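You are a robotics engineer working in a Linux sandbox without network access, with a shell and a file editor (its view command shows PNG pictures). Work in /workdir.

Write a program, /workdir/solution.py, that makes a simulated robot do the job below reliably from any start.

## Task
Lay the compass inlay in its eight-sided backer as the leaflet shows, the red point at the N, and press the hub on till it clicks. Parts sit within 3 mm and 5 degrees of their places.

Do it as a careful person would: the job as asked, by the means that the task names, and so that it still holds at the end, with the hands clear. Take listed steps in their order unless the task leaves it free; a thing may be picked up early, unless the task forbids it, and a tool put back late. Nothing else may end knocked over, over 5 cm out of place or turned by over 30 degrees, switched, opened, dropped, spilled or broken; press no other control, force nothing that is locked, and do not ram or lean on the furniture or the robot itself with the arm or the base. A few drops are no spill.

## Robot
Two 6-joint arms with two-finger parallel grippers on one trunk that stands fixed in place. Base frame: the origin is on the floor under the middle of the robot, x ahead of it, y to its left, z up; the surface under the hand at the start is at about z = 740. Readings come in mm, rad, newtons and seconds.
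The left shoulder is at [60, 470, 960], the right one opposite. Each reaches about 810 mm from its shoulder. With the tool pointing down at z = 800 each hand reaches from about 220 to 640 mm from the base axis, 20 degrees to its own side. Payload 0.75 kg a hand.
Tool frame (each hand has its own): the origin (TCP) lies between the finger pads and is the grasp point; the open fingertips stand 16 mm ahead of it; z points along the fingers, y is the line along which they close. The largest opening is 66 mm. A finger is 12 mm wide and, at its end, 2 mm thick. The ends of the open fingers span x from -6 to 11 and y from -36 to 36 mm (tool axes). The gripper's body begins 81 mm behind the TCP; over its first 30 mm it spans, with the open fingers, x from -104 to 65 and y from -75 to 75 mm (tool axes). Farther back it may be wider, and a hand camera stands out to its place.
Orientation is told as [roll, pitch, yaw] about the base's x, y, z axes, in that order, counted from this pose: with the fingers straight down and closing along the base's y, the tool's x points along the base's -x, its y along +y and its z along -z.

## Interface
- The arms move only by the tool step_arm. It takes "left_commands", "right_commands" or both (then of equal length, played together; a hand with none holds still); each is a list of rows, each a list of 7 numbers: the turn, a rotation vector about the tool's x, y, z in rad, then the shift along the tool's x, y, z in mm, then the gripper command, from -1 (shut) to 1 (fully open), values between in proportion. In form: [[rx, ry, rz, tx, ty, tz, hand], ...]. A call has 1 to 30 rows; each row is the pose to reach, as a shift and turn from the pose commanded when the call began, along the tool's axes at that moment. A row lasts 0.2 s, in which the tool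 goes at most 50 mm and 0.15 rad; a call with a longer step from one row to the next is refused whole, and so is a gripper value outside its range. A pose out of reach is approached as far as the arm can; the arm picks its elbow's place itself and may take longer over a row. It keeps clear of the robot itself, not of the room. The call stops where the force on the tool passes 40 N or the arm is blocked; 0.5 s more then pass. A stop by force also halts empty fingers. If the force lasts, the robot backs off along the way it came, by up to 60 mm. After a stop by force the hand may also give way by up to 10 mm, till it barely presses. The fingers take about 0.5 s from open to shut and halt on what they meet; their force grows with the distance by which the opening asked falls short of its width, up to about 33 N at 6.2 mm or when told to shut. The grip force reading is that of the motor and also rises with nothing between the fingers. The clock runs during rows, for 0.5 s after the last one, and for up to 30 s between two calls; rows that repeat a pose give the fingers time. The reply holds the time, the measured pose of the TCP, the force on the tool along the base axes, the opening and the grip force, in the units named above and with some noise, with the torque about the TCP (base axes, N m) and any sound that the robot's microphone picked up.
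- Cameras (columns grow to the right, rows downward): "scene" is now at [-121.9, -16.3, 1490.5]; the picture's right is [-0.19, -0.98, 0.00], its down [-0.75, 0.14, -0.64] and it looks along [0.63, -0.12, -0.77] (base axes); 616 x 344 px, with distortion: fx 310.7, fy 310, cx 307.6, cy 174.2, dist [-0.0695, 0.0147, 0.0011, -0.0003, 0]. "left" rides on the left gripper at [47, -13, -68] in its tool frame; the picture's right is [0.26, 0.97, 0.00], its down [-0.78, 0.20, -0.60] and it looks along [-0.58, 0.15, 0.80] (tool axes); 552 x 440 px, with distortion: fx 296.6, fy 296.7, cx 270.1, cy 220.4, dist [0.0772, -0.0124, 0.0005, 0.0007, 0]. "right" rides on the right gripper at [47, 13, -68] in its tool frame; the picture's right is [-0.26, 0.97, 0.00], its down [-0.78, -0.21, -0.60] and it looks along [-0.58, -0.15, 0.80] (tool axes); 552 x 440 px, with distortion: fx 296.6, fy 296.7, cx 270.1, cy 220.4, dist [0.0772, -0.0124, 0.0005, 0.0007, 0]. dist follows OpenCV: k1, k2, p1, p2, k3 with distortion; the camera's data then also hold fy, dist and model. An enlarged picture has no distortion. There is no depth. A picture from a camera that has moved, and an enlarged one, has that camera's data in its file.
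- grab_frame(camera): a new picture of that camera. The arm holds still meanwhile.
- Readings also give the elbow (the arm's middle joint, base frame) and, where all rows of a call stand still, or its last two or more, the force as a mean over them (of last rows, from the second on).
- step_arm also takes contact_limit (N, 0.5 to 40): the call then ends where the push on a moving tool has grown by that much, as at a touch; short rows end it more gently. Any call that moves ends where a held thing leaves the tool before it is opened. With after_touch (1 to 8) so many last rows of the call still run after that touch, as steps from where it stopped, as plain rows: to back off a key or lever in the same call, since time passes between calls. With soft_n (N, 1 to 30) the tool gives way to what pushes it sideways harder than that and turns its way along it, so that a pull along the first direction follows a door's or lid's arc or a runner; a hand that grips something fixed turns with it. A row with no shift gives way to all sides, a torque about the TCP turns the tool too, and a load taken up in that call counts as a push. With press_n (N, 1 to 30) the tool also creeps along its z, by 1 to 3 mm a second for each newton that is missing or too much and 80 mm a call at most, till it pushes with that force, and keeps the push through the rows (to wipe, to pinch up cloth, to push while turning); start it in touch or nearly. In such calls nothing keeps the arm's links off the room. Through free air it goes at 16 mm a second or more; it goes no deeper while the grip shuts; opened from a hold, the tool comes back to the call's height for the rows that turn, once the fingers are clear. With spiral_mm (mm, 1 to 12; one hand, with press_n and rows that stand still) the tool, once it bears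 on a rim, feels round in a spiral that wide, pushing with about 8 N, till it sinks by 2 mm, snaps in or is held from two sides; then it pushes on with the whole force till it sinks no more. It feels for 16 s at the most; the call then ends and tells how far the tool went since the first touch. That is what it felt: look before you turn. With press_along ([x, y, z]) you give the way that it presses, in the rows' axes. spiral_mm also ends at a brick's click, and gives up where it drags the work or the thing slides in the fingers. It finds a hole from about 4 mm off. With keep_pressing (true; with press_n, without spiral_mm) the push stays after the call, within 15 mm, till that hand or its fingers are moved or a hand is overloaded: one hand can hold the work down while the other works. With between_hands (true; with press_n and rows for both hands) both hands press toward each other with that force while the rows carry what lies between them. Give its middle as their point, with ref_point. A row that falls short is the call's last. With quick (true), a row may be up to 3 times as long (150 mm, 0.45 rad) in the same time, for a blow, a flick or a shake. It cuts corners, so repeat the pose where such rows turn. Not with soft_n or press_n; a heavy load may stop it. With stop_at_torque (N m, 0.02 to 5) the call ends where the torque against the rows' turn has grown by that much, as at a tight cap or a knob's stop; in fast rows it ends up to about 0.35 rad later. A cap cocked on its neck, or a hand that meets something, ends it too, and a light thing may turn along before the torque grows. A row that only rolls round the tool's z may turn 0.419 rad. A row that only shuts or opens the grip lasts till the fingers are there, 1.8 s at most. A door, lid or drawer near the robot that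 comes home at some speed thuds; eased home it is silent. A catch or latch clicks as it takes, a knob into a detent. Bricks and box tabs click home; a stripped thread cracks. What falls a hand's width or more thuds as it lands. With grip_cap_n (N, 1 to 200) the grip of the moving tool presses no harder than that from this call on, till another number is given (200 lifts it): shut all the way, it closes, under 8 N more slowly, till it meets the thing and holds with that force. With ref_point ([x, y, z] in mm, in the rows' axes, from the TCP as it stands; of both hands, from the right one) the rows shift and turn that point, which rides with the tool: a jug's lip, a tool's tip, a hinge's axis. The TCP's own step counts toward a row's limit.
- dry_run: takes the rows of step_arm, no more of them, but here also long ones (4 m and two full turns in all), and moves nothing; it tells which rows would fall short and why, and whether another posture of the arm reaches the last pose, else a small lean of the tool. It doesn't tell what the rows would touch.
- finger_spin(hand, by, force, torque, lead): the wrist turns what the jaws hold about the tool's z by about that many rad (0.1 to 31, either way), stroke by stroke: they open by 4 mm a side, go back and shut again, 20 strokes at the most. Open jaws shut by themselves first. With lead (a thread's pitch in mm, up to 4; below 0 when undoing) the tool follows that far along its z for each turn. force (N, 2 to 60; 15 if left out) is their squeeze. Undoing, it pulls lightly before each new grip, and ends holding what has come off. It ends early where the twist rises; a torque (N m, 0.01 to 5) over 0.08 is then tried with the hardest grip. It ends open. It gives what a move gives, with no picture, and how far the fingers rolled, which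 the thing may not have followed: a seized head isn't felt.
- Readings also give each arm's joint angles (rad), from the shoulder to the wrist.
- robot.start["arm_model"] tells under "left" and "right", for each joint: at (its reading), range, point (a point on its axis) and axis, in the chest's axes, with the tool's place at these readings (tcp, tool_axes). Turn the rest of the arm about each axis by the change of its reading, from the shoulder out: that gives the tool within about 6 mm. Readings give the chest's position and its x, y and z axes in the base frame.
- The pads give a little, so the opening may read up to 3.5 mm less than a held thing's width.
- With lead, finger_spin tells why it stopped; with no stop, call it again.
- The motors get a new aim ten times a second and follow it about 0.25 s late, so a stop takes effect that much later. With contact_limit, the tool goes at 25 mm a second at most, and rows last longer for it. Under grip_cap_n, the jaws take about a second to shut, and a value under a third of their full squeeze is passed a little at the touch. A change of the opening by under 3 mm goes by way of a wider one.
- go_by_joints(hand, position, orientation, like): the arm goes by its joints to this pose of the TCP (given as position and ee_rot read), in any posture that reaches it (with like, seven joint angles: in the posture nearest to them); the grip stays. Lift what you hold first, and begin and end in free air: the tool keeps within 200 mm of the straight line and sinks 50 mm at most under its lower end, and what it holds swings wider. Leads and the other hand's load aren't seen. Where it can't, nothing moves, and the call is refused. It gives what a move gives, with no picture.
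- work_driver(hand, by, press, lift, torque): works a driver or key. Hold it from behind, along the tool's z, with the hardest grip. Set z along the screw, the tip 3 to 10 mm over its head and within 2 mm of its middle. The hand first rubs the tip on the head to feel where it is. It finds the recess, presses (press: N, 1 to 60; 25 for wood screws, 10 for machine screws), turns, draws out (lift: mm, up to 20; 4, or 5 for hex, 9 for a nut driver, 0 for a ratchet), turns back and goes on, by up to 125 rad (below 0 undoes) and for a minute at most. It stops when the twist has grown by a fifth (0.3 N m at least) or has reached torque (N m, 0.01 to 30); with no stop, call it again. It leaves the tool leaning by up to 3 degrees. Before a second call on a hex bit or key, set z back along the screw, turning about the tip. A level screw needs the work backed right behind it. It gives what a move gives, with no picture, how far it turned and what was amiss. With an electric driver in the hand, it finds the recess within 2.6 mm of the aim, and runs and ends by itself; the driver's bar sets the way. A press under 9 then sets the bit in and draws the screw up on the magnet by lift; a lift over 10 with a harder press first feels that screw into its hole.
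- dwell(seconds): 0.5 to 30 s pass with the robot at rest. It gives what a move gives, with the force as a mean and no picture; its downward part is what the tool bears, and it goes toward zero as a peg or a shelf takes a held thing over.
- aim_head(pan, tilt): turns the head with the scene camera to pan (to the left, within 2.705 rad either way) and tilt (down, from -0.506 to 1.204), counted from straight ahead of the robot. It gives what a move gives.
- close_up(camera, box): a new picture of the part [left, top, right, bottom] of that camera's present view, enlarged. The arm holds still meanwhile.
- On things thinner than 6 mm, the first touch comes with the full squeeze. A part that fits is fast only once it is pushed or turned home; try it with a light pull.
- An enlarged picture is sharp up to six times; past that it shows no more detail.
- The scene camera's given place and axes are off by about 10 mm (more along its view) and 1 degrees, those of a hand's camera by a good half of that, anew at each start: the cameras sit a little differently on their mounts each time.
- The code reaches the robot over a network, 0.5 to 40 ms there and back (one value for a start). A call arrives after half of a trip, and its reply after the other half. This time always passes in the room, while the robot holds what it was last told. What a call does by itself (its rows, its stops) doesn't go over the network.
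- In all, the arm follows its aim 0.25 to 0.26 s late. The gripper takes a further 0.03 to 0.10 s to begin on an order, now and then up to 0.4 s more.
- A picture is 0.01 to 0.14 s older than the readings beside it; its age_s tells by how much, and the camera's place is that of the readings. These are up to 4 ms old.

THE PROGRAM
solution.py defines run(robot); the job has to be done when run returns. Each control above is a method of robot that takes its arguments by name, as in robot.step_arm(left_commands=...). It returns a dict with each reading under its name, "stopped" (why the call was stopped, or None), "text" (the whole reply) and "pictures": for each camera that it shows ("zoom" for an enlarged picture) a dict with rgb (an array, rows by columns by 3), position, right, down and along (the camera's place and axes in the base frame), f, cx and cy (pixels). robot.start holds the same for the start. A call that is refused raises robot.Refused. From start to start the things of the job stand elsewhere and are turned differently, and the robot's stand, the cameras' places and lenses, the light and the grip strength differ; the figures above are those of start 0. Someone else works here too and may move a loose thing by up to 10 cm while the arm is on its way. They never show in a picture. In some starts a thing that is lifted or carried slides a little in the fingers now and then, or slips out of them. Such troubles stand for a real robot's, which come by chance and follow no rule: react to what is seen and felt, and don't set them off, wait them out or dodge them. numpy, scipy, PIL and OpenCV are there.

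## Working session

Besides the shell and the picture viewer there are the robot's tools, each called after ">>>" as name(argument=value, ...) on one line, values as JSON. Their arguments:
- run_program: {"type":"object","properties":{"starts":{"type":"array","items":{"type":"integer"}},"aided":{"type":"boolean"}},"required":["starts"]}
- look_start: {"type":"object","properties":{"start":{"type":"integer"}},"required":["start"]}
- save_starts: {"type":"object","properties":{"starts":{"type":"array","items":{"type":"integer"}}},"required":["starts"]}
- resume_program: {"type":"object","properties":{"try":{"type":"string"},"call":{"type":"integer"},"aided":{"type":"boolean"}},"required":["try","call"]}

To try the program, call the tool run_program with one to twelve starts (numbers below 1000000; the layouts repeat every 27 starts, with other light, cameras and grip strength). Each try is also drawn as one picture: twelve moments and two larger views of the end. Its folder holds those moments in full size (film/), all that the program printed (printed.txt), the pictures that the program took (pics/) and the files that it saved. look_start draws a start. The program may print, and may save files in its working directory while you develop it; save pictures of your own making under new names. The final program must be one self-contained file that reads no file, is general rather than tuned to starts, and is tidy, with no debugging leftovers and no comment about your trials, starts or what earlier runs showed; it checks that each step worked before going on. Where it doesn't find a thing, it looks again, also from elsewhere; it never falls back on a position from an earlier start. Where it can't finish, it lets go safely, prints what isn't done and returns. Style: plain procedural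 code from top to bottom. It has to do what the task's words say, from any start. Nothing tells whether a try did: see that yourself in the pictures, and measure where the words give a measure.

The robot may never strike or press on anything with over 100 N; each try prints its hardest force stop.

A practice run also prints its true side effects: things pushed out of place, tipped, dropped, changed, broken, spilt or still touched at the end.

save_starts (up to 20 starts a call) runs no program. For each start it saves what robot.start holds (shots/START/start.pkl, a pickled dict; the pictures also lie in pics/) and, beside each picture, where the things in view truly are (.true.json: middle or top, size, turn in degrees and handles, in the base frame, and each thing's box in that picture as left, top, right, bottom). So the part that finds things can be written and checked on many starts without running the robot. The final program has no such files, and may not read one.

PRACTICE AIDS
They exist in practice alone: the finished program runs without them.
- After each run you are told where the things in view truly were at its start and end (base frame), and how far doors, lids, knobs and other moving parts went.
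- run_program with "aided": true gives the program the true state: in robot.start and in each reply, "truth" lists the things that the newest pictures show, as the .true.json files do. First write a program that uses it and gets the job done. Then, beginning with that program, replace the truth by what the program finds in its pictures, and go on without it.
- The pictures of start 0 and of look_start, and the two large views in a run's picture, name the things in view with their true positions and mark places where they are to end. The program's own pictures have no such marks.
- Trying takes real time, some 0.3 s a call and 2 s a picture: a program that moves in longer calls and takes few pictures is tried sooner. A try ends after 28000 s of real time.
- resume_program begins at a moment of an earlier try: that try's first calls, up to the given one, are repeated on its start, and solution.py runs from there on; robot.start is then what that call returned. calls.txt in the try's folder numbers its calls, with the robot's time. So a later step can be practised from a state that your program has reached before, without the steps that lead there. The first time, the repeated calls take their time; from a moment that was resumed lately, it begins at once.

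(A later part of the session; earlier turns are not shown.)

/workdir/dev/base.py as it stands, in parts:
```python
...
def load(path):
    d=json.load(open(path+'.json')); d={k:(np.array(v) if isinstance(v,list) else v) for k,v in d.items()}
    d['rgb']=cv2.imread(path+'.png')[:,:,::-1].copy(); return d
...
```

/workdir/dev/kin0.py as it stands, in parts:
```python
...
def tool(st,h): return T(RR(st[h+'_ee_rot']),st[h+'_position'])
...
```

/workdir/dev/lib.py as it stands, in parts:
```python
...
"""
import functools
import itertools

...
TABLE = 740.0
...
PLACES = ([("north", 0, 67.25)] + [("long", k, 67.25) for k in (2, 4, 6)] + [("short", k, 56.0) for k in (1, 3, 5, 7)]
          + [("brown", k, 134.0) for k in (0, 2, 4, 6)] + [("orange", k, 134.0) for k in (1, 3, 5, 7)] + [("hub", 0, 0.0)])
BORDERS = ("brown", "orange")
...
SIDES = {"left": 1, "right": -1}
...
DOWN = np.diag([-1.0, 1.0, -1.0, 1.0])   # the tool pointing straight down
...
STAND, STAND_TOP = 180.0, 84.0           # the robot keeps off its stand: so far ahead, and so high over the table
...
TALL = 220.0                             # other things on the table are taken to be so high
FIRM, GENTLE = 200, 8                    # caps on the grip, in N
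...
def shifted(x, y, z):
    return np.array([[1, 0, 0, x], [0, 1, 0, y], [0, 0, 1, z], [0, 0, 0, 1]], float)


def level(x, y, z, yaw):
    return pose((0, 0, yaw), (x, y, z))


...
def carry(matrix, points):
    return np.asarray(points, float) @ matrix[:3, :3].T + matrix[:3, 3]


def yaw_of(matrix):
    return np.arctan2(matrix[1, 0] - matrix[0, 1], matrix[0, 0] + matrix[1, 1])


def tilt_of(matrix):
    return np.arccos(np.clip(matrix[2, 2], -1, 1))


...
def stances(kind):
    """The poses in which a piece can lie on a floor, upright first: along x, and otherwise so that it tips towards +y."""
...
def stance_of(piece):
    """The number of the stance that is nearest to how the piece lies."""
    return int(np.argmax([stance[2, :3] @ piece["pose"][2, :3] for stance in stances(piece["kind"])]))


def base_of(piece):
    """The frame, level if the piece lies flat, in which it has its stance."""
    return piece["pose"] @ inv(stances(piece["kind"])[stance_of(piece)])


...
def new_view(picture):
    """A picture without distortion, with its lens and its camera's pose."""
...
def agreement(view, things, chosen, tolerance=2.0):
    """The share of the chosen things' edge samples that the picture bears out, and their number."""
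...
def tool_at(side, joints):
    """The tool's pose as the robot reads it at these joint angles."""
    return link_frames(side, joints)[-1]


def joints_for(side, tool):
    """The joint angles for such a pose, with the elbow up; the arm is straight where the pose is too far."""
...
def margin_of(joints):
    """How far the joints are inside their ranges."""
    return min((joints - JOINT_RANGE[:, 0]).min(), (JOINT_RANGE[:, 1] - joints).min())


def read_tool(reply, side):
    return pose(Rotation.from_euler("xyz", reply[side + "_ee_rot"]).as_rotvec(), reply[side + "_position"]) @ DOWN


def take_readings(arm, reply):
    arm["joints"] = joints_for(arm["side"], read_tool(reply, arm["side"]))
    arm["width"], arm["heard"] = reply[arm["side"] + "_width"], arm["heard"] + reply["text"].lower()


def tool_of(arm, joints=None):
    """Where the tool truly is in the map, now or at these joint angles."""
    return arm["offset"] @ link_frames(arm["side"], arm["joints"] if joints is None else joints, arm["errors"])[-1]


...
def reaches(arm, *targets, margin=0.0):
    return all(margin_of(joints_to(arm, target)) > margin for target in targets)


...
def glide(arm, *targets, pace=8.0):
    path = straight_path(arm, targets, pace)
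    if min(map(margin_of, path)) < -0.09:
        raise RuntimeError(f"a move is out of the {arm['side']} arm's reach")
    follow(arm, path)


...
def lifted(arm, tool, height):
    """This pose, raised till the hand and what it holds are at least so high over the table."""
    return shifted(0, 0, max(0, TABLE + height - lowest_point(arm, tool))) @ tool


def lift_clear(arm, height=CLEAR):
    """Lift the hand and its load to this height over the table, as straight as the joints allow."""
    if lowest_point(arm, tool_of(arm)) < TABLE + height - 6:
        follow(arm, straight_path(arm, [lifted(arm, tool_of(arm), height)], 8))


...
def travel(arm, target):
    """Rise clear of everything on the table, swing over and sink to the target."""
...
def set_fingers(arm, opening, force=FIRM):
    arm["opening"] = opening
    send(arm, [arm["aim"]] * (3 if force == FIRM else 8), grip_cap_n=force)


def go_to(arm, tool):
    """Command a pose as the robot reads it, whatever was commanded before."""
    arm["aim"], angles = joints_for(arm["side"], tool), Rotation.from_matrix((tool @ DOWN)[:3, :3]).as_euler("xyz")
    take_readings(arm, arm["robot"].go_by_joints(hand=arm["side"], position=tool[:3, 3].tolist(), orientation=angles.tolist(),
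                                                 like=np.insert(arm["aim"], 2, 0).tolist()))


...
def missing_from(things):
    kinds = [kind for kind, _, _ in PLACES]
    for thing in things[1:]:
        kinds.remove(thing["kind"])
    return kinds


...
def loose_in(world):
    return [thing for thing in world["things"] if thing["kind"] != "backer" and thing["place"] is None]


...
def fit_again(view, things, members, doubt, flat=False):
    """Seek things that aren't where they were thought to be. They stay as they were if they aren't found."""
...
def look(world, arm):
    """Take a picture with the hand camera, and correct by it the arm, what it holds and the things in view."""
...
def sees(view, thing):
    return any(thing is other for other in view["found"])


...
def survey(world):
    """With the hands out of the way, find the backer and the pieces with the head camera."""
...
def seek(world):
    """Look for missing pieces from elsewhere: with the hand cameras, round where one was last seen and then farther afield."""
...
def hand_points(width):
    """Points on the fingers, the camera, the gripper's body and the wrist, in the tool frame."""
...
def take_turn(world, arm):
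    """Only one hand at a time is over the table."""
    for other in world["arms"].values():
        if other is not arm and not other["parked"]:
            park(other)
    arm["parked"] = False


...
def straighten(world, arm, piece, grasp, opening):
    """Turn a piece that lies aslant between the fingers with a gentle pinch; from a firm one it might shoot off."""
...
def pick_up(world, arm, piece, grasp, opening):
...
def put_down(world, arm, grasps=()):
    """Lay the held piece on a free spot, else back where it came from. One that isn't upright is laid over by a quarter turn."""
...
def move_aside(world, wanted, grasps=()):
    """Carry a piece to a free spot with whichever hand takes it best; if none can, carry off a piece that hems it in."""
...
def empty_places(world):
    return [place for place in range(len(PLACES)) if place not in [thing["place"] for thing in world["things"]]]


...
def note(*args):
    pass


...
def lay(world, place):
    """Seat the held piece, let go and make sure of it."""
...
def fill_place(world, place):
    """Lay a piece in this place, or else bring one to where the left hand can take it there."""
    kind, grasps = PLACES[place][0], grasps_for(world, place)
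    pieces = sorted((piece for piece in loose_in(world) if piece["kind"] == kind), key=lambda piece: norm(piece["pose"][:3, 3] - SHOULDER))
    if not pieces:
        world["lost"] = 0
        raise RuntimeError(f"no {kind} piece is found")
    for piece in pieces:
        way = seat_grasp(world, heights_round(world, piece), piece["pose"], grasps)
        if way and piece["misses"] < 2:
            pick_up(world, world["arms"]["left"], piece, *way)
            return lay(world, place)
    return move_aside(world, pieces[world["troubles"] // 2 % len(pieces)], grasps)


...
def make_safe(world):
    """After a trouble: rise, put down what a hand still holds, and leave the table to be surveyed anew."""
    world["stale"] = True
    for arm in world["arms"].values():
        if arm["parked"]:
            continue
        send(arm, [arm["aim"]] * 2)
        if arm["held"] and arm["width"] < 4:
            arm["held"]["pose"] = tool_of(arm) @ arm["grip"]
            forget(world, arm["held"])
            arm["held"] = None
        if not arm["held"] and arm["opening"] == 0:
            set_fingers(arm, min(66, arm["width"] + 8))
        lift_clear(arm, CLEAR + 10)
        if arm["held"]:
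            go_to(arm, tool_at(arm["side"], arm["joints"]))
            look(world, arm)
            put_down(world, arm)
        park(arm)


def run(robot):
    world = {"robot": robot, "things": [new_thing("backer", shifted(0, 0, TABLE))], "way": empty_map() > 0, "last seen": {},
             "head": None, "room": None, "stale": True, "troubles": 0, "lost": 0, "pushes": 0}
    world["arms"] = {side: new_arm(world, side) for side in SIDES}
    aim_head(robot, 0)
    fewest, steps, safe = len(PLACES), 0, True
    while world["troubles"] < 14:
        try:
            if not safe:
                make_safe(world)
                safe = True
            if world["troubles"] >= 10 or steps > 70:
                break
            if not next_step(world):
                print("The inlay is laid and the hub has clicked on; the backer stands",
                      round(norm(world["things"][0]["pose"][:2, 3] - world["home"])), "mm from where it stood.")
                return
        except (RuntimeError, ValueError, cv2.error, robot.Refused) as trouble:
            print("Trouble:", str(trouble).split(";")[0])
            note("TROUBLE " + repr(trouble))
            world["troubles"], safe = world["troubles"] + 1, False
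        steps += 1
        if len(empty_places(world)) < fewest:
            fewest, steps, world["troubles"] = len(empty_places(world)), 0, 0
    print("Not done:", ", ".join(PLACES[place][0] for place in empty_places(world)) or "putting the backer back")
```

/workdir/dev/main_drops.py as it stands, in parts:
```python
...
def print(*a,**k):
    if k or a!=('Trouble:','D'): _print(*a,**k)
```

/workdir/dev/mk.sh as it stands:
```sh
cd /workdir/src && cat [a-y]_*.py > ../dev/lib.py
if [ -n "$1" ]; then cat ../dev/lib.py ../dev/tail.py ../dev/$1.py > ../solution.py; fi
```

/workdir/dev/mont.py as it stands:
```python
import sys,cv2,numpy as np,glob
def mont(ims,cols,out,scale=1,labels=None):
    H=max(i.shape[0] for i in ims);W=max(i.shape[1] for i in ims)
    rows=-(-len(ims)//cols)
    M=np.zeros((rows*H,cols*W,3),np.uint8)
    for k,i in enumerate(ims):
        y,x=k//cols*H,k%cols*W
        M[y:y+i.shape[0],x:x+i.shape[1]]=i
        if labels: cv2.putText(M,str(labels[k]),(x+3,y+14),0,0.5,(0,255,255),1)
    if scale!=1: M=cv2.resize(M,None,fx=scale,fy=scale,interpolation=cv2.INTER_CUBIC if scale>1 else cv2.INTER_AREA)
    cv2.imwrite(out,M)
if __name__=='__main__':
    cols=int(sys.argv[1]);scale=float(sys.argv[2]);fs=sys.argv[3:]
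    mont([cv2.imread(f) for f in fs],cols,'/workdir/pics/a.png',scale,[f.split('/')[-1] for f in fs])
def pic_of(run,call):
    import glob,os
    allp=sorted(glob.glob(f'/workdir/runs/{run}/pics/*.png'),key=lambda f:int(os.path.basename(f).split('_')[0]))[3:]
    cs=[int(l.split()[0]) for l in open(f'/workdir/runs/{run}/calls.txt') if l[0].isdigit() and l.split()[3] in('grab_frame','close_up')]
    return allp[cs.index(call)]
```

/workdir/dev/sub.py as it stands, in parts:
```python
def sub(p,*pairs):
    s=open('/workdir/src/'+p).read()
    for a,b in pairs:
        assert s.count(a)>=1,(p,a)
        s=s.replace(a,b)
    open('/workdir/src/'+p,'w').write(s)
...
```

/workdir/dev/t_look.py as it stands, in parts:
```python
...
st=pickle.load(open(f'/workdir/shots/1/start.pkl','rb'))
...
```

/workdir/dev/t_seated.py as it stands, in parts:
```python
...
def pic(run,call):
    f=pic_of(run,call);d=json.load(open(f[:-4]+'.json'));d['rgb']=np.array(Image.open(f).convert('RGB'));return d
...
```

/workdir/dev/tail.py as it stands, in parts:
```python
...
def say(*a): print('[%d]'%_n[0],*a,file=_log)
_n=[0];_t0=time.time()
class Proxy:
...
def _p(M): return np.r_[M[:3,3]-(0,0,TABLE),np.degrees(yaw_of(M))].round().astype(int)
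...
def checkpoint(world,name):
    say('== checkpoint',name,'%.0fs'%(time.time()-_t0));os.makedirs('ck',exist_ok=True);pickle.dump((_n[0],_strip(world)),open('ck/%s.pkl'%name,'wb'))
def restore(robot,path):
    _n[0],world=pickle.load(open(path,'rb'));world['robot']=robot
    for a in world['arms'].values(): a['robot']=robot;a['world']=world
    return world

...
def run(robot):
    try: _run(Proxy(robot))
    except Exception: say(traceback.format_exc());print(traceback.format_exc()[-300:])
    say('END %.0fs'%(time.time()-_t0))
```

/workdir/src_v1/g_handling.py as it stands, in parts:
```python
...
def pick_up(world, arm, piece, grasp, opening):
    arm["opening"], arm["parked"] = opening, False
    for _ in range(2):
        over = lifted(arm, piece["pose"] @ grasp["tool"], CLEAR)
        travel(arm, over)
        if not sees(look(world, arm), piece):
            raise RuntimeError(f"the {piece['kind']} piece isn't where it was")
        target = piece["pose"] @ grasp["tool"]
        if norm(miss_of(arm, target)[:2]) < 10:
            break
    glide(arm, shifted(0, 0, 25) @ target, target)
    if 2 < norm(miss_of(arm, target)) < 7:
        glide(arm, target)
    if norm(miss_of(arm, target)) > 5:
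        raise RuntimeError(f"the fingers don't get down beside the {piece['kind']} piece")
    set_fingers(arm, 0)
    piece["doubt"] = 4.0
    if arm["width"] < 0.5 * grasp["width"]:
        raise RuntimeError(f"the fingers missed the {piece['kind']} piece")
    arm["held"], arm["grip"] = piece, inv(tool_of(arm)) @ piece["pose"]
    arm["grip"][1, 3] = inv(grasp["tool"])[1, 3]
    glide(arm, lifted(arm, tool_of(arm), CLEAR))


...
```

```bash
cd /workdir && cat > dev/t_rev2.py <<'E'
from t_look import *
run='052_start27010'
for c in(554,559,580,588,593):
    n,w=pickle.load(open('runs/053_start27010/ck/14.pkl','rb'));side='left'
    nominal=inv(read_tool(st,side))@new_view(st['pictures'][side])['camera']
    p=pic(run,c);arm=w['arms'][side];arm['world']=w
    arm['joints']=joints_for(side,new_view(p)['camera']@inv(nominal));arm['offset']=np.eye(4)
    T=tool_of(arm);R=tool_at(side,arm['joints']);P=carry(R,hand_points(31))
    print(c,arm['joints'],margin_of(arm['joints']).round(2),T[:3,3],np.degrees(yaw_of(T@DOWN)).round(),'read',R[:3,3],'minx',P[P[:,0].argmin()])
E
python dev/t_rev2.py; tail -30 runs/052_start27010/calls.txt; P=runs/052_start27010/pics; python dev/mont.py 3 0.9 $P/609_left.png $P/615_left.png $P/636_left.png $P/645_left.png $P/650_left.png runs/052_start27010/film/11*
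```

```text
554 [ 1.13  0.97  0.85 -0.03  1.31 -1.63] 0.21 [315.46 -44.6  809.75] -158.0 read [309.39 -48.27 809.15] minx [181.69 -15.85 920.1 ]
559 [0.93 0.5  1.74 0.12 0.88 0.06] 0.58 [309.12 111.49 810.37] -44.0 read [303.89 108.66 809.21] minx [209.74 108.3  892.37]
580 [0.92 0.94 1.1  0.14 1.67 0.05] 0.24 [310.39 106.76 787.56] -48.0 read [304.78 105.43 784.89] minx [249.14  69.89 891.75]
588 [0.92 1.05 0.83 0.16 1.99 0.08] 0.13 [313.98 102.03 820.04] -48.0 read [307.68 100.84 817.27] minx [263.35  53.06 924.65]
593 [ 1.23  0.98  0.9  -0.51  1.65 -0.76] 0.2 [322.27  36.58 822.21] -117.0 read [317.15  32.69 823.23] minx [176.1  -62.83 848.67]
576 1507.5 s grab_frame
577 1512.1 s step_arm
578 1518.5 s step_arm
579 1519.6 s step_arm
580 1519.7 s grab_frame
581 1524.5 s step_arm
582 1531.1 s step_arm
583 1531.9 s step_arm
584 1533.0 s step_arm
585 1533.9 s step_arm
586 1535.7 s step_arm
587 1536.4 s go_by_joints
588 1536.5 s grab_frame
589 1544.2 s step_arm
590 1545.1 s step_arm
591 1546.3 s step_arm
592 1547.0 s go_by_joints
593 1547.1 s grab_frame
594 1551.2 s step_arm
595 1552.1 s step_arm
596 1553.1 s step_arm
597 1554.0 s step_arm
598 1555.0 s step_arm
599 1555.9 s step_arm
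600 1556.9 s step_arm
601 1557.8 s step_arm
602 1558.8 s step_arm
603 1559.7 s step_arm
604 1560.7 s step_arm
605 1561.6 s step_arm
```

View /workdir/pics/a.png

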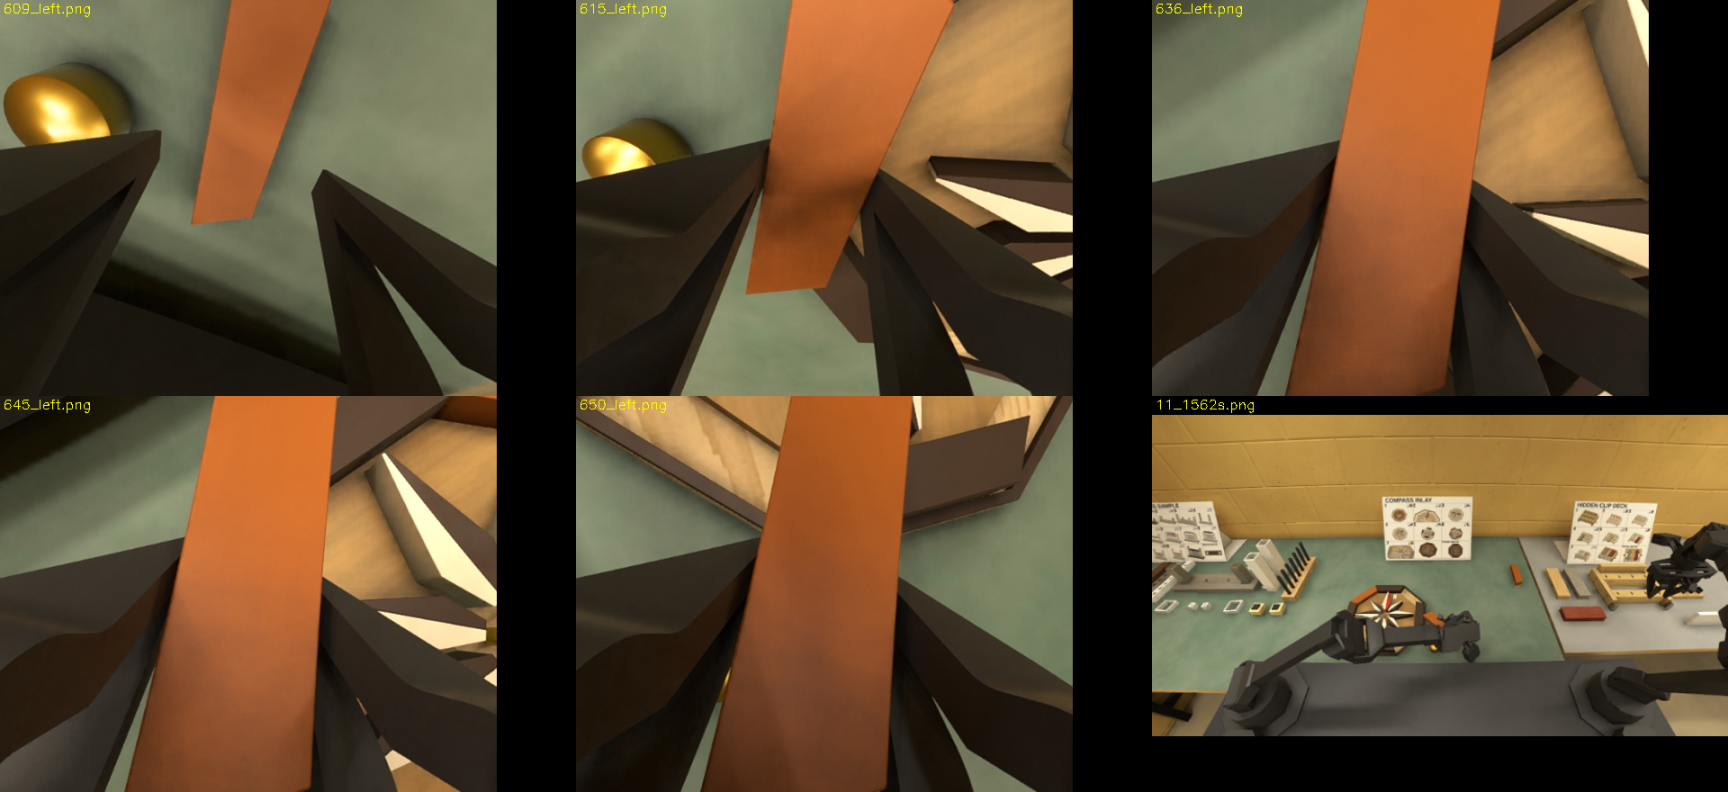

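```bash
cd /workdir && cat dev/sub.py; cat dev/main_tumble3.py; sed -n 140,245p src/g_handling.py; sed -n 108,135p src/h_job.py
```

```text
def sub(p,*pairs):
    s=open('/workdir/src/'+p).read()
    for a,b in pairs:
        assert s.count(a)>=1,(p,a)
        s=s.replace(a,b)
    open('/workdir/src/'+p,'w').write(s)
def swap(p,start,end,new):
    s=open('/workdir/src/'+p).read();a=s.index(start);b=s.index(end,a+1) if end else len(s)
    open('/workdir/src/'+p,'w').write(s[:a]+new+s[b:])
_plan=None;_cnt=[0];_ns=next_step
def drop(world,kind,angle,height,over=None):
    ps=sorted((p for p in loose_in(world) if p['kind']==kind and lies_flat(p) and stance_of(p)==0),key=lambda p:min(norm(p['pose'][:2,3]-(400,s*330)) for s in(1,-1)))
    piece=ps[0];arm=world['arms']['left' if piece['pose'][1,3]>-50 else 'right']
    way=any_grasp(world,arm,piece);pick_up(world,arm,piece,*way[1:]);look(world,arm)
    spot=piece['pose'].copy();spot=arm['taken from'] if over is None else over
    ax=(spot@inv(arm['grip']))[:3,0]
    c=[]
    for yaw in np.arange(8)*np.pi/4:
      for sg in(1,-1):
        t=lifted(arm,shifted(0,0,-30)@spot@level(0,0,0,yaw)@inv(arm['grip'])@shifted(*FINGERTIP)@pose((sg*angle,0,0))@shifted(*-FINGERTIP),height)
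        c.append((min(margin_of(joints_to(arm,t)),0.2)-0.02*abs(wrap(yaw))+0.01*min(hand_room(world,t),20),t))
    t=max(c,key=lambda x:x[0])[1];say('DROP',kind,_p(t))
    travel(arm,t);set_fingers(arm,66);arm['held']=None;piece['pose']=t@arm['grip'];forget(world,piece);lift_clear(arm,80);world['stale']=True
def next_step(world):
    global _plan
    ready=not world['stale'] and all(len(a['sightings'])>=3 for a in world['arms'].values()) and not missing_from(world['things']) and not [p for p in loose_in(world) if stance_of(p) or not lies_flat(p) or p['hidden'] or p['unsure']]
    _cnt[0]=0 if ready else _cnt[0]+1
    if _cnt[0]>14: say('GIVE UP');return False
    if ready:
        if _plan is None:
            _plan=[('hub',1.2,50),('hub',0.9,60),('hub',1.3,30),('hub',1.1,70),('hub',0.6,60),('hub',1.0,40)]
        if not _plan:
            print([(p['kind'][0],*map(int,_p(p['pose']@level(0,0,0,-np.pi/2))[[0,1,3]])) for p in loose_in(world) if p['kind']=='hub']);return False
        drop(world,*_plan.pop(0));return True
    return _ns(world)

    """From the fingertips to where they should be."""
    return carry(target, FINGERTIP) - carry(tool_of(arm), FINGERTIP)


def reach_for(world, arm, piece, grasp, opening):
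    """Look at a piece from close by, and bring the open fingers down beside it."""
    take_turn(world, arm)
    arm["opening"] = opening
    piece["misses"] += 1
    height = max(CLEAR, corners_of(piece)[:, 2].max() - TABLE + 18) + min(50, 4 * whim(world))
    for _ in range(2):
        travel(arm, lifted(arm, piece["pose"] @ grasp["tool"], height))
        if not sees(look(world, arm), piece):
            raise RuntimeError(f"the {piece['kind']} piece isn't where it was")
        target = piece["pose"] @ grasp["tool"]
        if norm(miss_of(arm, target)[:2]) < 10:
            break
    glide(arm, shifted(0, 0, 25) @ target, target)
    miss = miss_of(arm, target)
    note("miss", miss)
    if -9 < miss[2] < -2:
        glide(arm, shifted(0, 0, miss[2]) @ target)
        note("miss", miss_of(arm, target))
    if abs(miss_of(arm, target) - (0, 0, 1)).max() > 6:
        raise RuntimeError(f"the fingers don't get down beside the {piece['kind']} piece")
    piece["doubt"] = 4.0


def straighten(world, arm, piece, grasp, opening):
    """Turn a piece that lies aslant between the fingers with a gentle pinch; from a firm one it might shoot off."""
    reach_for(world, arm, piece, grasp, opening)
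    set_fingers(arm, 0, GENTLE)
    set_fingers(arm, opening)
    lift_clear(arm)
    world["stale"] = True


def pick_up(world, arm, piece, grasp, opening):
    reach_for(world, arm, piece, grasp, opening)
    set_fingers(arm, 0)
    if arm["width"] < 0.5 * grasp["width"]:
        raise RuntimeError(f"the fingers missed the {piece['kind']} piece")
    piece.update(hidden=False, misses=0)
    arm["held"], arm["taken from"], arm["grip"] = piece, piece["pose"], inv(tool_of(arm)) @ piece["pose"]
    arm["grip"][1, 3] = inv(grasp["tool"])[1, 3]
    lift_clear(arm, max(CLEAR, lowest_point(arm, tool_of(arm)) - TABLE + 20))


def let_go(arm, extra):
    """Open the fingers by so much."""
    arm["held"].update(pose=tool_of(arm) @ arm["grip"], doubt=3.0)
    arm["held"] = None
    set_fingers(arm, min(66, arm["width"] + extra))


def put_down(world, arm, grasps=()):
    """Lay the held piece on a free spot, else back where it came from. One that isn't upright is laid over by a quarter turn."""
    piece = arm["held"]
    wishes = [(grasps, 0)] if grasps else []
    if stance_of(piece):
        wishes = [((), 1.0)] * (piece["kind"] in BORDERS and stance_of(piece) == 3) + [((), 0.9), ((), 0.7)]
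    for wanted, tilt in wishes + [((), 0)]:
        spot = find_spot(world, arm, wanted, tilt)
        if spot is not None:
            break
    else:
        spot = arm["taken from"]
    note("put", spot[:2, 3], np.degrees(yaw_of(spot)), tilt, spot is arm["taken from"])
    target = spot @ inv(arm["grip"])
    travel(arm, lifted(arm, target, 30))
    glide(arm, shifted(0, 0, 8) @ target, shifted(0, 0, -1.5) @ target, pace=6)
    note("miss", miss_of(arm, target))
    if miss_of(arm, target)[2] < -9 and world["troubles"] < 3:
        raise RuntimeError("something lies on the spot")
    let_go(arm, 6 if tilt else 14)
    piece["pose"] = spot if spot is arm["taken from"] else flattened(piece)
    if tilt:
        glide(arm, drawn_back(target), pace=3)
        world["stale"], piece["unsure"] = True, piece["kind"] in BORDERS
    lift_clear(arm, CLEAR + 10)
    if spot is arm["taken from"]:
        raise RuntimeError(f"there is no free spot for the {piece['kind']} piece")


def move_aside(world, wanted, grasps=()):
    """Carry a piece to a free spot with whichever hand takes it best; if none can, carry off a piece that hems it in."""
    for piece in sorted(loose_in(world), key=lambda piece: norm((piece["pose"] - wanted["pose"])[:3, 3])):
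        ways = [(any_grasp(world, arm, piece), arm) for arm in world["arms"].values()
                if norm((piece["pose"] - wanted["pose"])[:3, 3]) < 90
                and np.hypot(*(piece["pose"][:3, 3] - SHOULDER * (1, SIDES[arm["side"]], 1))[:2]) < 820]
        ways = [(way[0] + 3 * (arm["side"] == "right"), arm, way[1:]) for way, arm in ways if way]
        if ways:
            _, arm, way = min(ways, key=lambda choice: choice[0])
            if way[0]["aslant"] and piece["misses"] < 2:
                return straighten(world, arm, piece, *way)
            pick_up(world, arm, piece, *way)
            look(world, arm)
            return put_down(world, arm, grasps if piece is wanted else ())
    raise RuntimeError(f"no hand can take the {wanted['kind']} piece")


def bevel_of(view, piece, sign):
    """By what share the upper face of a border piece darkens in the last mm before its left or its right edge."""
    base, size = base_of(piece), np.array(view["blind"].shape[::-1])
    _, half, top = carry(inv(base), corners_of(piece)).max(0)
    along, across = np.meshgrid(np.arange(-40, 40, 0.5), np.arange(-4, 2, 0.1), indexing="ij")
    return [place for place in range(len(PLACES)) if place not in [thing["place"] for thing in world["things"]]]


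def seat_piece(world, place):
    """Set the held piece into its place."""
    arm, kind = world["arms"]["left"], PLACES[place][0]
    entry = entry_poses(kind)
    travel(arm, seat_of(world, place) @ shifted(0, 0, 4) @ entry[0] @ inv(arm["grip"]))
    for aside in (0, 0, 1.8, -1.8, 3.5, -3.5):
        view = look(world, arm)
        if not view["holds"] or not sees(view, world["things"][0]):
            raise RuntimeError(f"the {kind} piece doesn't show over its place")
        path = [seat_of(world, place) @ step @ inv(arm["grip"]) @ shifted(aside, 0, 0) for step in entry]
        glide(arm, *path[:2], pace=5)
        note("over", arm, world, place)
        glide(arm, *path[2:], pace=2)
        note("in", arm, world, place)
        if (inv(seat_of(world, place)) @ tool_of(arm) @ arm["grip"])[2, 3] < (5.5 if kind == "hub" else 1.3):
            return
        glide(arm, path[0])
    raise RuntimeError(f"the {kind} piece doesn't go in")


def note(*args):
    pass


def press_hub(world, place):
```

```bash
cd /workdir && python - <<'E'
import glob,re,numpy as np,collections
num=lambda t:np.array([float(x) for x in re.findall(r'-?\d+\.?\d*',t)])
C=collections.Counter();big=[];slip=collections.Counter();tr=collections.Counter()
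for f in sorted(sum([glob.glob(f'runs/{r}_start*/log.txt') for r in('037','038','040','041','043','047','048','050','053')],[])):
    L=open(f).read().split('\n');n=0;piv=0;kind=None
    for l in L:
        m=re.match(r'\[(\d+)\] pick (.) (\w+)',l)
        if m: n=0;piv=0;kind=m[3]
        if 'chg' in l: piv+=num(l.split('chg')[1])[1]
        if ']   over' in l: n+=1
        if 'TROUBLE' in l:
            tr[re.sub(r'\d+','',l.split('TROUBLE')[1])[:75]]+=1
            if 'left the tool' in l: slip[kind]+=1
        if '== checkpoint' in l:
            C[n]+=1
            if n>1 or abs(piv)>8: big.append((f[5:17],kind,n,round(piv)))
print(C);print(big);print(slip)
for k,v in tr.most_common(): print(v,k)
E
```

```text
Counter({1: 1164, 2: 12})
[('037_start28/', 'brown', 2, 0), ('037_start33/', 'orange', 2, 0), ('038_start27/', 'long', 1, 14), ('038_start67/', 'orange', 2, 0), ('038_start67/', 'orange', 2, 0), ('040_start37/', 'brown', 2, 0), ('040_start37/', 'orange', 2, 0), ('040_start58/', 'long', 2, 0), ('041_start55/', 'brown', 2, 0), ('047_start82/', 'short', 2, 0), ('047_start85/', 'short', 2, -6), ('047_start91/', 'orange', 2, 0), ('048_start94/', 'orange', 2, 0)]
Counter({'brown': 18, 'orange': 15, 'long': 10, 'north': 3, 'hub': 2})
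164  RuntimeError('D')
34  RuntimeError("the brown piece isn't where it was")
28  RuntimeError('stopped in row  (left hand): the held thing left the tool; t
20  RuntimeError('stopped in row  (right hand): the held thing left the tool; 
13  RuntimeError("the orange piece isn't where it was")
12  RuntimeError("the hub piece isn't where it was")
10  RuntimeError("the backer isn't found")
7  RuntimeError('stopped in row  (left hand): the force on the tool passed it
6  RuntimeError("the short piece isn't where it was")
4  RuntimeError("the fingers don't get down at the backer's rim")
4  RuntimeError("the long piece isn't where it was")
3  RuntimeError('no long piece is found')
2  RuntimeError("the fingers don't get down beside the orange piece")
2  RuntimeError('something lies on the spot')
2  RuntimeError("the north piece isn't where it was")
2  RuntimeError("the brown piece doesn't go in")
1  RuntimeError("the fingers don't get down beside the brown piece")
1  RuntimeError("a move is out of the left arm's reach")
1  RuntimeError('the fingers missed the long piece')
1  RuntimeError('no hand can take the long piece')
1  RuntimeError("the orange piece doesn't go in")
1  RuntimeError("the hub piece doesn't show over its place")
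1  RuntimeError("the hub doesn't click")
1  RuntimeError('no hub piece is found')
1  RuntimeError('no short piece is found')
1  RuntimeError('no hand can take the short piece')
```

```bash
cd /workdir && python - <<'E'
import sys;sys.path.insert(0,'dev')
from sub import *
sub('g_handling.py',
('''def reach_for(world, arm, piece, grasp, opening):
    """Look at a piece from close by, and bring the open fingers down beside it."""
''','''def lies_otherwise(view, things, piece):
    """Whether a close view shows a piece the other way round, or on another face, than it seemed; its pose is corrected if so."""
    others, best, seemed = [thing for thing in things if thing is not piece], max(agreement(view, things, [piece])[0] + 0.08, 0.85), dict(piece)
    for stance, turn in itertools.product(stances(piece["kind"]), (0, np.pi)):
        rival = dict(piece, pose=base_of(seemed) @ level(0, 0, 0, turn) @ stance)
        if best < 1 and fit_again(view, others + [rival], [rival], 5):
            share, count = agreement(view, others + [rival], [rival])
            if share > best and count > 80:
                best, piece["pose"], piece["unsure"] = share + 0.02, rival["pose"], piece["kind"] in BORDERS
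    note("rival", agreement(view, others + [seemed], [seemed]), agreement(view, things, [piece]), piece["pose"] is not seemed["pose"])
    return piece["pose"] is not seemed["pose"]


def reach_for(world, arm, piece, grasp, opening):
    """Look at a piece from close by, and bring the open fingers down beside it. False if it needs another grasp."""
'''),
('''        if not sees(look(world, arm), piece):
            raise RuntimeError(f"the {piece['kind']} piece isn't where it was")
        target =''','''        view = look(world, arm)
        if lies_otherwise(view, world["things"], piece):
            return False
        if not sees(view, piece):
            raise RuntimeError(f"the {piece['kind']} piece isn't where it was")
        target ='''),
('''    piece["doubt"] = 4.0

''','''    piece["doubt"] = 4.0
    return True

'''),
('''    reach_for(world, arm, piece, grasp, opening)
    set_fingers(arm, 0, GENTLE)
    set_fingers(arm, opening)
    lift_clear(arm)
    world["stale"] = True
''','''    if reach_for(world, arm, piece, grasp, opening):
        set_fingers(arm, 0, GENTLE)
        set_fingers(arm, opening)
        lift_clear(arm)
        world["stale"] = True
'''),
('''    reach_for(world, arm, piece, grasp, opening)
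    set_fingers(arm, 0)
''','''    """Take a piece and lift it. False if it needs another grasp."""
    if not reach_for(world, arm, piece, grasp, opening):
        return False
    set_fingers(arm, 0)
'''),
('''arm["held"], arm["taken from"], arm["grip"] = piece, piece["pose"], inv(tool_of(arm)) @ piece["pose"]
''','''arm["held"], arm["grip"] = piece, inv(tool_of(arm)) @ piece["pose"]
    arm["taken from"], arm["taken with"] = piece["pose"], piece["pose"] @ grasp["tool"]
'''),
('''TABLE + 20))


def let_go''','''TABLE + 20))
    return True


def let_go'''),
('''        if spot is not None:
            break
    else:
        spot = arm["taken from"]
''','''        if spot is not None:
            target = spot @ inv(arm["grip"])
            break
    else:
        spot, target = arm["taken from"], arm["taken with"]
'''),
('''    target = spot @ inv(arm["grip"])
    travel(arm, lifted(arm, target, 30))''','''    travel(arm, lifted(arm, target, 30))'''),
('''                return straighten(world, arm, piece, *way)
            pick_up(world, arm, piece, *way)
            look(world, arm)
            return put_down(world, arm, grasps if piece is wanted else ())
''','''                straighten(world, arm, piece, *way)
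            elif pick_up(world, arm, piece, *way):
                look(world, arm)
                put_down(world, arm, grasps if piece is wanted else ())
            return
'''))
sub('h_job.py',
('''            pick_up(world, world["arms"]["left"], piece, *way)
            return lay(world, place)
    return move_aside(''','''            if pick_up(world, world["arms"]["left"], piece, *way):
                lay(world, place)
            return
    move_aside('''),
('''        glide(arm, *path[:2], pace=5)
''','''        if tilt_of(path[-1] @ DOWN) > 0.35:
            raise RuntimeError(f"the {kind} piece has tipped in the fingers")
        glide(arm, *path[:2], pace=5)
'''),
('''            go_to(arm, tool_at(arm["side"], arm["joints"]))
''','''            with contextlib.suppress(world["robot"].Refused):
                go_to(arm, tool_at(arm["side"], arm["joints"]))
'''))
sub('a_geometry.py',('import functools\n','import contextlib\nimport functools\n'))
E
cat > dev/main_res.py <<'E'
# resume with a world from a checkpoint: RES=(checkpoint path, prepare(world))
def run(robot):
    robot=Proxy(robot);world=restore(robot,RES[0]);_n[0]=0
    for a in world['arms'].values():
        take_readings(a,robot.start);a['aim']=a['joints'];a['offset']=np.eye(4)
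    RES[1](world)
    import inspect
    src=open('/workdir/dev/lib.py').read();src=src[src.index('    fewest, steps, safe = len(PLACES), 0, True'):]
    exec('def loop(robot,world):\n'+src,globals())
    try: loop(robot,world)
    except Exception: say(traceback.format_exc());print(traceback.format_exc()[-600:])
    say('END %.0fs'%(time.time()-_t0))
E
cat dev/main_res.py > dev/main_x.py; cat >> dev/main_x.py <<'E'
def prep(w):
    # the brown piece as the failed try had it: by the stand, the wrong way round
    for a in w['arms'].values(): a['parked']=True;a['opening']=66.
    survey(w)
    if missing_from(w['things']): seek(w)
    p=next(p for p in loose_in(w) if p['kind']=='brown');say('found',_p(p['pose']),stance_of(p))
    if p['pose'][0,0]>0: p['pose']=p['pose']@level(0,0,0,np.pi)
_ns=next_step
def next_step(w): return 12 in empty_places(w) and 11 in empty_places(w) and _ns(w)
RES=('/workdir/runs/053_start27010/ck/11.pkl',prep)
E
sh dev/mk.sh main_x; python -m py_compile solution.py
```

```text
(no output)
```

>>> resume_program(try="052_start27010", call=371)

```text
start 27010: the program ran to its end; ended at 1289 s after 138 calls; force stops 0; side effects: none; picture: runs/054_start27010/film.png
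truly, at the start (base frame, mm): north point middle [624.0, 265.0, 751.0], turned -87.0 degrees; long point middle [629.0, 330.0, 751.0], turned -93.0 degrees; long point middle [624.0, 395.0, 751.0], turned -87.0 degrees; long point middle [625.0, 545.0, 751.0], turned 111.0 degrees; short point middle [469.0, 249.0, 751.0], turned 119.0 degrees; short point middle [498.0, 325.0, 751.0], turned -88.0 degrees; short point middle [493.0, 385.0, 751.0], turned -92.0 degrees; short point middle [519.0, 482.0, 751.0], turned -163.0 degrees; brown border piece middle [503.0, -239.0, 751.0], turned 127.0 degrees; orange border piece middle [632.0, -229.0, 751.0], turned -1.0 degrees; brown border piece middle [675.0, -434.0, 751.0], turned -160.0 degrees; orange border piece middle [632.0, -361.0, 751.0], turned -1.0 degrees; brown border piece middle [367.0, -257.0, 751.0], turned 164.0 degrees; orange border piece middle [492.0, -341.0, 751.0], turned -4.0 degrees; brown border piece middle [632.0, -295.0, 751.0], turned 1.0 degrees; orange border piece middle [417.0, -402.0, 751.0], turned 11.0 degrees
truly, at the end (base frame, mm): north point middle [468.0, 209.0, 763.0], turned -90.0 degrees; long point middle [333.0, 211.0, 763.0], turned 90.0 degrees; long point middle [401.0, 277.0, 763.0], turned 0.0 degrees; long point middle [401.0, 142.0, 763.0], turned 180.0 degrees; short point middle [441.0, 249.0, 763.0], turned -45.0 degrees; short point middle [361.0, 170.0, 763.0], turned 135.0 degrees; short point middle [362.0, 249.0, 763.0], turned 45.0 degrees; short point middle [440.0, 170.0, 763.0], turned -135.0 degrees; brown border piece middle [402.0, 344.0, 763.0], turned 0.0 degrees; orange border piece middle [632.0, -229.0, 751.0], turned -1.0 degrees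; brown border piece middle [401.0, 76.0, 763.0], turned -180.0 degrees; orange border piece middle [632.0, -361.0, 751.0], turned -1.0 degrees; brown border piece middle [535.0, 209.0, 763.0], turned -90.0 degrees; orange border piece middle [492.0, -341.0, 751.0], turned -4.0 degrees; brown border piece middle [267.0, 209.0, 763.0], turned 90.0 degrees; orange border piece middle [417.0, -402.0, 751.0], turned 11.0 degrees
Trouble: the brown piece isn't where it was
Trouble: the fingers don't get down beside the brown piece
Trouble: the fingers don't get down beside the brown piece
Trouble: the brown piece isn't where it was
The inlay is laid and the hub has clicked on; the backer stands 228 mm from where it stood.
```

```bash
cd /workdir && cp dev/solution_v051.py solution.py; cut -c1-190 runs/054_start27010/log.txt; ls runs/054_start27010/dbg
```

```text
[9] survey 17 backer [403 211   0   0] missing ['brown'] strays [] 746s
[12]   look r found 2  off [-0.1  0.   0. ] [ 0.4  0.2 -0.2]
[14]   look r found 3  off [-0.1  0.  -0. ] [0.2 0.4 0.5]
[16]   look r found 1  off [-0.1  0.1  0. ] [0.1 0.4 0.1]
[18]   look r found 3  off [-0.   0.  -0.2] [ 0.4 -0.1 -0.8]
[20]   look r found 1  off [0.1 0.1 0. ] [-0.2 -0.  -0.1]
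[20] seek []
[20] found [ 427 -570    0    0] 0
[20] pick r brown [ 427 -570    0 -180] lean [-0. -0.] at [0.  0.  9.6] open 54.0
[20]   route 9.0 -9.38 [88.7 26.4  6.6 12.9  9.1 50.2 52.7 19.3 12. ]
[23]   look r found 0 stale off [-0.  0.  0.] [-2.2  0.1 -0.2]
[23]   rival [  0.4 176. ] [  0.4 176. ] 0.0
[23] !! TROUBLE RuntimeError("the brown piece isn't where it was")
[24]   route 9.0 -12.75 [ 7.8  3.9 16.5  0.8  0.8 22.5 36.3  7.1  5.8]
[36] survey 18 backer [403 211   0   0] missing [] strays [] 820s
[36]   route 4.0 14.81 [53.6  4.9  9.   0. ]
[39]   look r found 3  off [0.  0.2 0.3] [ 0.6 -0.  -0.1]
[40]   top brown 0 [ 406 -550    0   91] [-55.5  -2.5 150.2] -0.01 0.04
[40] pick r brown [ 406 -550    0 -179] lean [0. 0.] at [0.  0.  9.6] open 54.0
[42]   look r found 3  off [0.  0.2 0.1] [ 0.2 -0.1  0.3]
[42]   rival [  0.6 189. ] [  0.6 189. ] 0.0
[43]   miss [ -8.3   1.8 -15. ]
[43] !! TROUBLE RuntimeError("the fingers don't get down beside the brown piece")
[45]   route 4.0 20.0 [34.4  5.3  9.3  0. ]
[57] survey 18 backer [403 211   0   0] missing [] strays [] 854s
[57] pick r brown [ 415 -545    0 -179] lean [0. 0.] at [0.  0.  9.6] open 54.0
[57]   route 9.0 20.0 [ 76.2  26.6  27.9   2.2   3.9 202.6 189.9 127.8 117.8]
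[60]   look r found 3  off [0.  0.2 0.1] [ 0.2 -0.1  0.1]
[60]   rival [  0.6 189. ] [  0.6 189. ] 0.0
[61]   miss [ -6.9   1.2 -15. ]
[61] !! TROUBLE RuntimeError("the fingers don't get down beside the brown piece")
[63]   route 4.0 18.69 [53.   9.3 28.7  0. ]
[75] survey 18 backer [403 211   0   0] missing [] strays [] 888s
[75] pick r brown [ 422 -546    0 -179] lean [-0.  6.] at [0.  0.  7.8] open 54.0
[75]   route 5.0 20.0 [ 99.9 209.8  55.8  58.2   0. ]
[78]   look r found 0 stale off [-0. -0.  0.] [ 0.8  0.  -0. ]
[78]   rival [  0.6 181. ] [  0.6 181. ] 0.0
[78] !! TROUBLE RuntimeError("the brown piece isn't where it was")
[80]   route 4.0 20.0 [156.9  71.4 147.4   0. ]
[92] survey 17 backer [403 211   0   0] missing ['brown'] strays [] 930s
[94]   look r found 4  off [0. 0. 0.] [-0.2  0.1  0.4]
[94]   route 8.0 20.0 [ 90.4  35.  129.8 113.9 108.8 144.7 168.7   0. ]
[97]   look r found 2  off [-0.1 -0.   0. ] [-0.2  0.2 -0. ]
[97]   route 9.0 20.0 [248.5 481.6 314.9 367.  201.3 848.3 404.2  26.   13. ]
[101]   look r found 5  off [0.  0.1 0. ] [-0.1  0.   0. ]
[101] seek []
[102]   route 9.0 6.57 [16.7 11.1 10.8  8.8  8.2 17.8 17.2 12.5 11.9]
[106]   look l found 1  off [ 0.1 -0.1  0. ] [-0.   0.  -0.4]
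[107]   top brown 0 [ 242  -68    0 -134] [-48.1   0.1 137.3] -0.02 -0.0
[107] pick l brown [242 -68   0 -44] lean [0. 0.] at [0.  0.  9.6] open 54.0
[107]   route 9.0 5.71 [69.7  8.3 29.4  7.2 20.3 15.6 38.3  9.  18.4]
[112]   look l found 3  off [-0.1  0.  -0.1] [-0.   0.4 -0.3]
[112]   rival [  1. 196.] [  1. 196.] 0.0
[113]   miss [-2.2 -1.5  0. ]
[115]   w 31.1 of 31.8
[116]   held [0.9 0.9 0.8 0.8 0.8 0.8 0.8 0.9]
[116]   look l found 1  off [-0.   0.1  0. ] [ 0.  -0.1 -0.4] held True w 31.1 chg [-0.1 -0.1 -0.1  0.1  0.9 -0.9]
[116]   put [334. 420.] -67.5 0.0 0.0
[116]   route 9.0 16.31 [12.8 10.4 11.5  9.3  9.8 18.2 18.2 12.2 12.6]
[119]   miss [ 0.1 -1.2 -1.1]
[121] pick l brown [334 421   0 -67] lean [-0.  0.] at [ -0.  -15.   11.6] open 54.0
[124]   look l found 2  off [-0.4 -0.1  0. ] [-0.1  0.5 -1. ]
[124]   rival [  1. 193.] [  1. 193.] 0.0
[125]   miss [ 0.4 -1.8 -2.8]
[126]   miss [-0.9 -2.1 -0.5]
[128]   w 31.1 of 31.8
[131]   held [0.9 1.  0.9 1.  0.7 0.8 0.7 0.9]
[131]   look l found 2  off [-0.2  0.4 -0.1] [-0.  -0.   0.2] held True w 31.1 chg [ 0.1 -0.  -0.4  0.1  0.7 -0.7]
[132]   over [ 0.5  9.5  0.2 -4.1  1.1 13.9] F [-0.7, -0.4, 1.4]
[134]   in [ 0.5  0.5  0.3 -0.4  1.9  0.5] F [2.0, -2.2, 0.0]
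[138]   look l found 1  off [-0.2  0.1 -0.1] [-0.2  0.2  0.1]
[138]   check 0.03 -2.27 [-0.   1.2] [  1. 294.]
[138] == checkpoint 12 1100s
[138] END 1100s
0009_s.jpg
0012.jpg
0014.jpg
0016.jpg
0018.jpg
0020.jpg
0023.jpg
0036_s.jpg
0039.jpg
0042.jpg
0057_s.jpg
0060.jpg
0075_s.jpg
0078.jpg
0092_s.jpg
0094.jpg
0097.jpg
0101.jpg
0106.jpg
0112.jpg
0116.jpg
0124.jpg
0131.jpg
0138.jpg
```

```bash
cd /workdir && P=runs/054_start27010/dbg; python dev/mont.py 4 0.72 $P/0012.jpg $P/0014.jpg $P/0016.jpg $P/0018.jpg $P/0020.jpg $P/0023.jpg $P/0036_s.jpg $P/0039.jpg $P/0042.jpg $P/0094.jpg $P/0097.jpg $P/0101.jpg
```

```text
(no output)
```

View /workdir/pics/a.png

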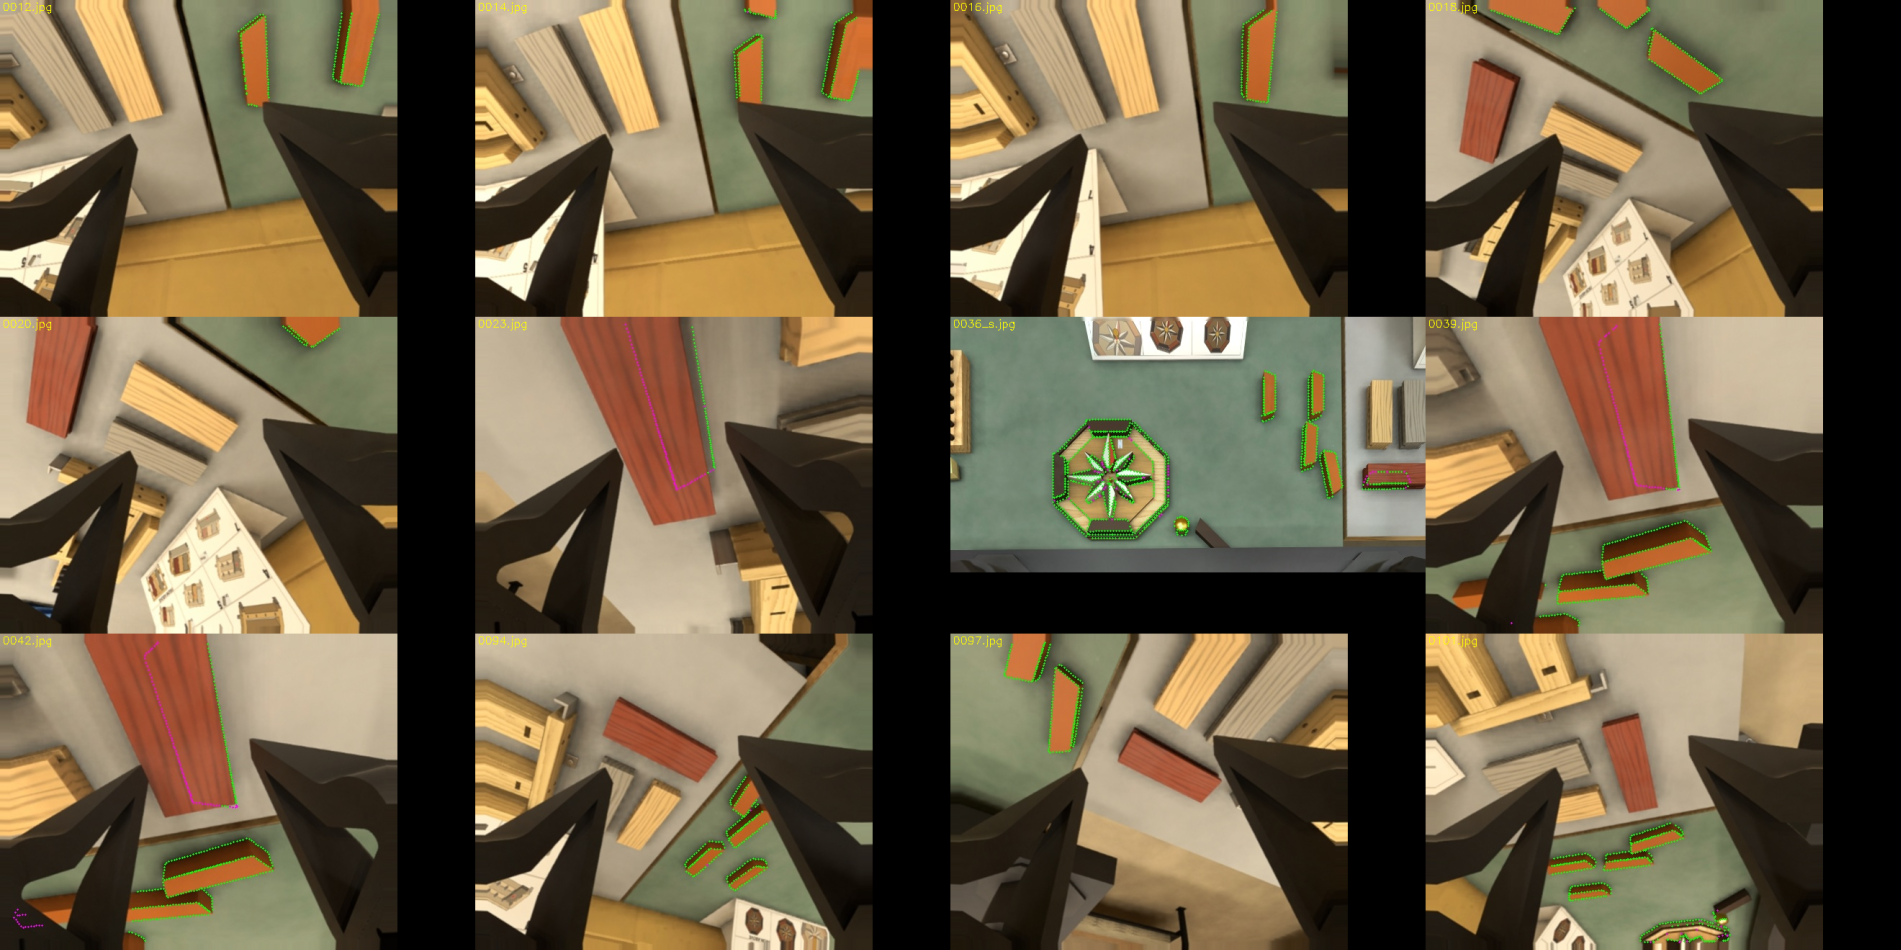

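```bash
cd /workdir && cat > dev/main_views.py <<'E'
_ns=next_step
def next_step(world):
    if world['stale'] or any(len(a['sightings'])<3 for a in world['arms'].values()): return _ns(world)
    rng=np.random.default_rng(int(abs(world['robot'].start['left_position'][0]*1000)));os.makedirs('views',exist_ok=True);checkpoint(world,'0')
    for side in('left','right'):
        arm=world['arms'][side];n=0
        while n<16:
            spot=np.array([rng.uniform(220,760),SIDES[side]*rng.choice([rng.uniform(0,620),rng.uniform(400,640)])])
            tools = [level(*spot, TABLE + TALL + 30, k * np.pi / 4) @ DOWN @ shifted(back, 0, 0) for back in (90, 170) for k in rng.permutation(8)]
            tools = [tool for tool in tools if tool[0, 3] > STAND + 70 and reaches(arm, tool, margin=0.05)]
            if tools:
                n+=1;take_turn(world,arm);travel(arm,tools[0]);v=look(world,arm)
                pickle.dump((dict(v,image=np.float16(v['image']),found=None),world['things']),open('views/%04d.pkl'%_n[0],'wb'))
    return False
E
sh dev/mk.sh main_views
```

```text
(no output)
```

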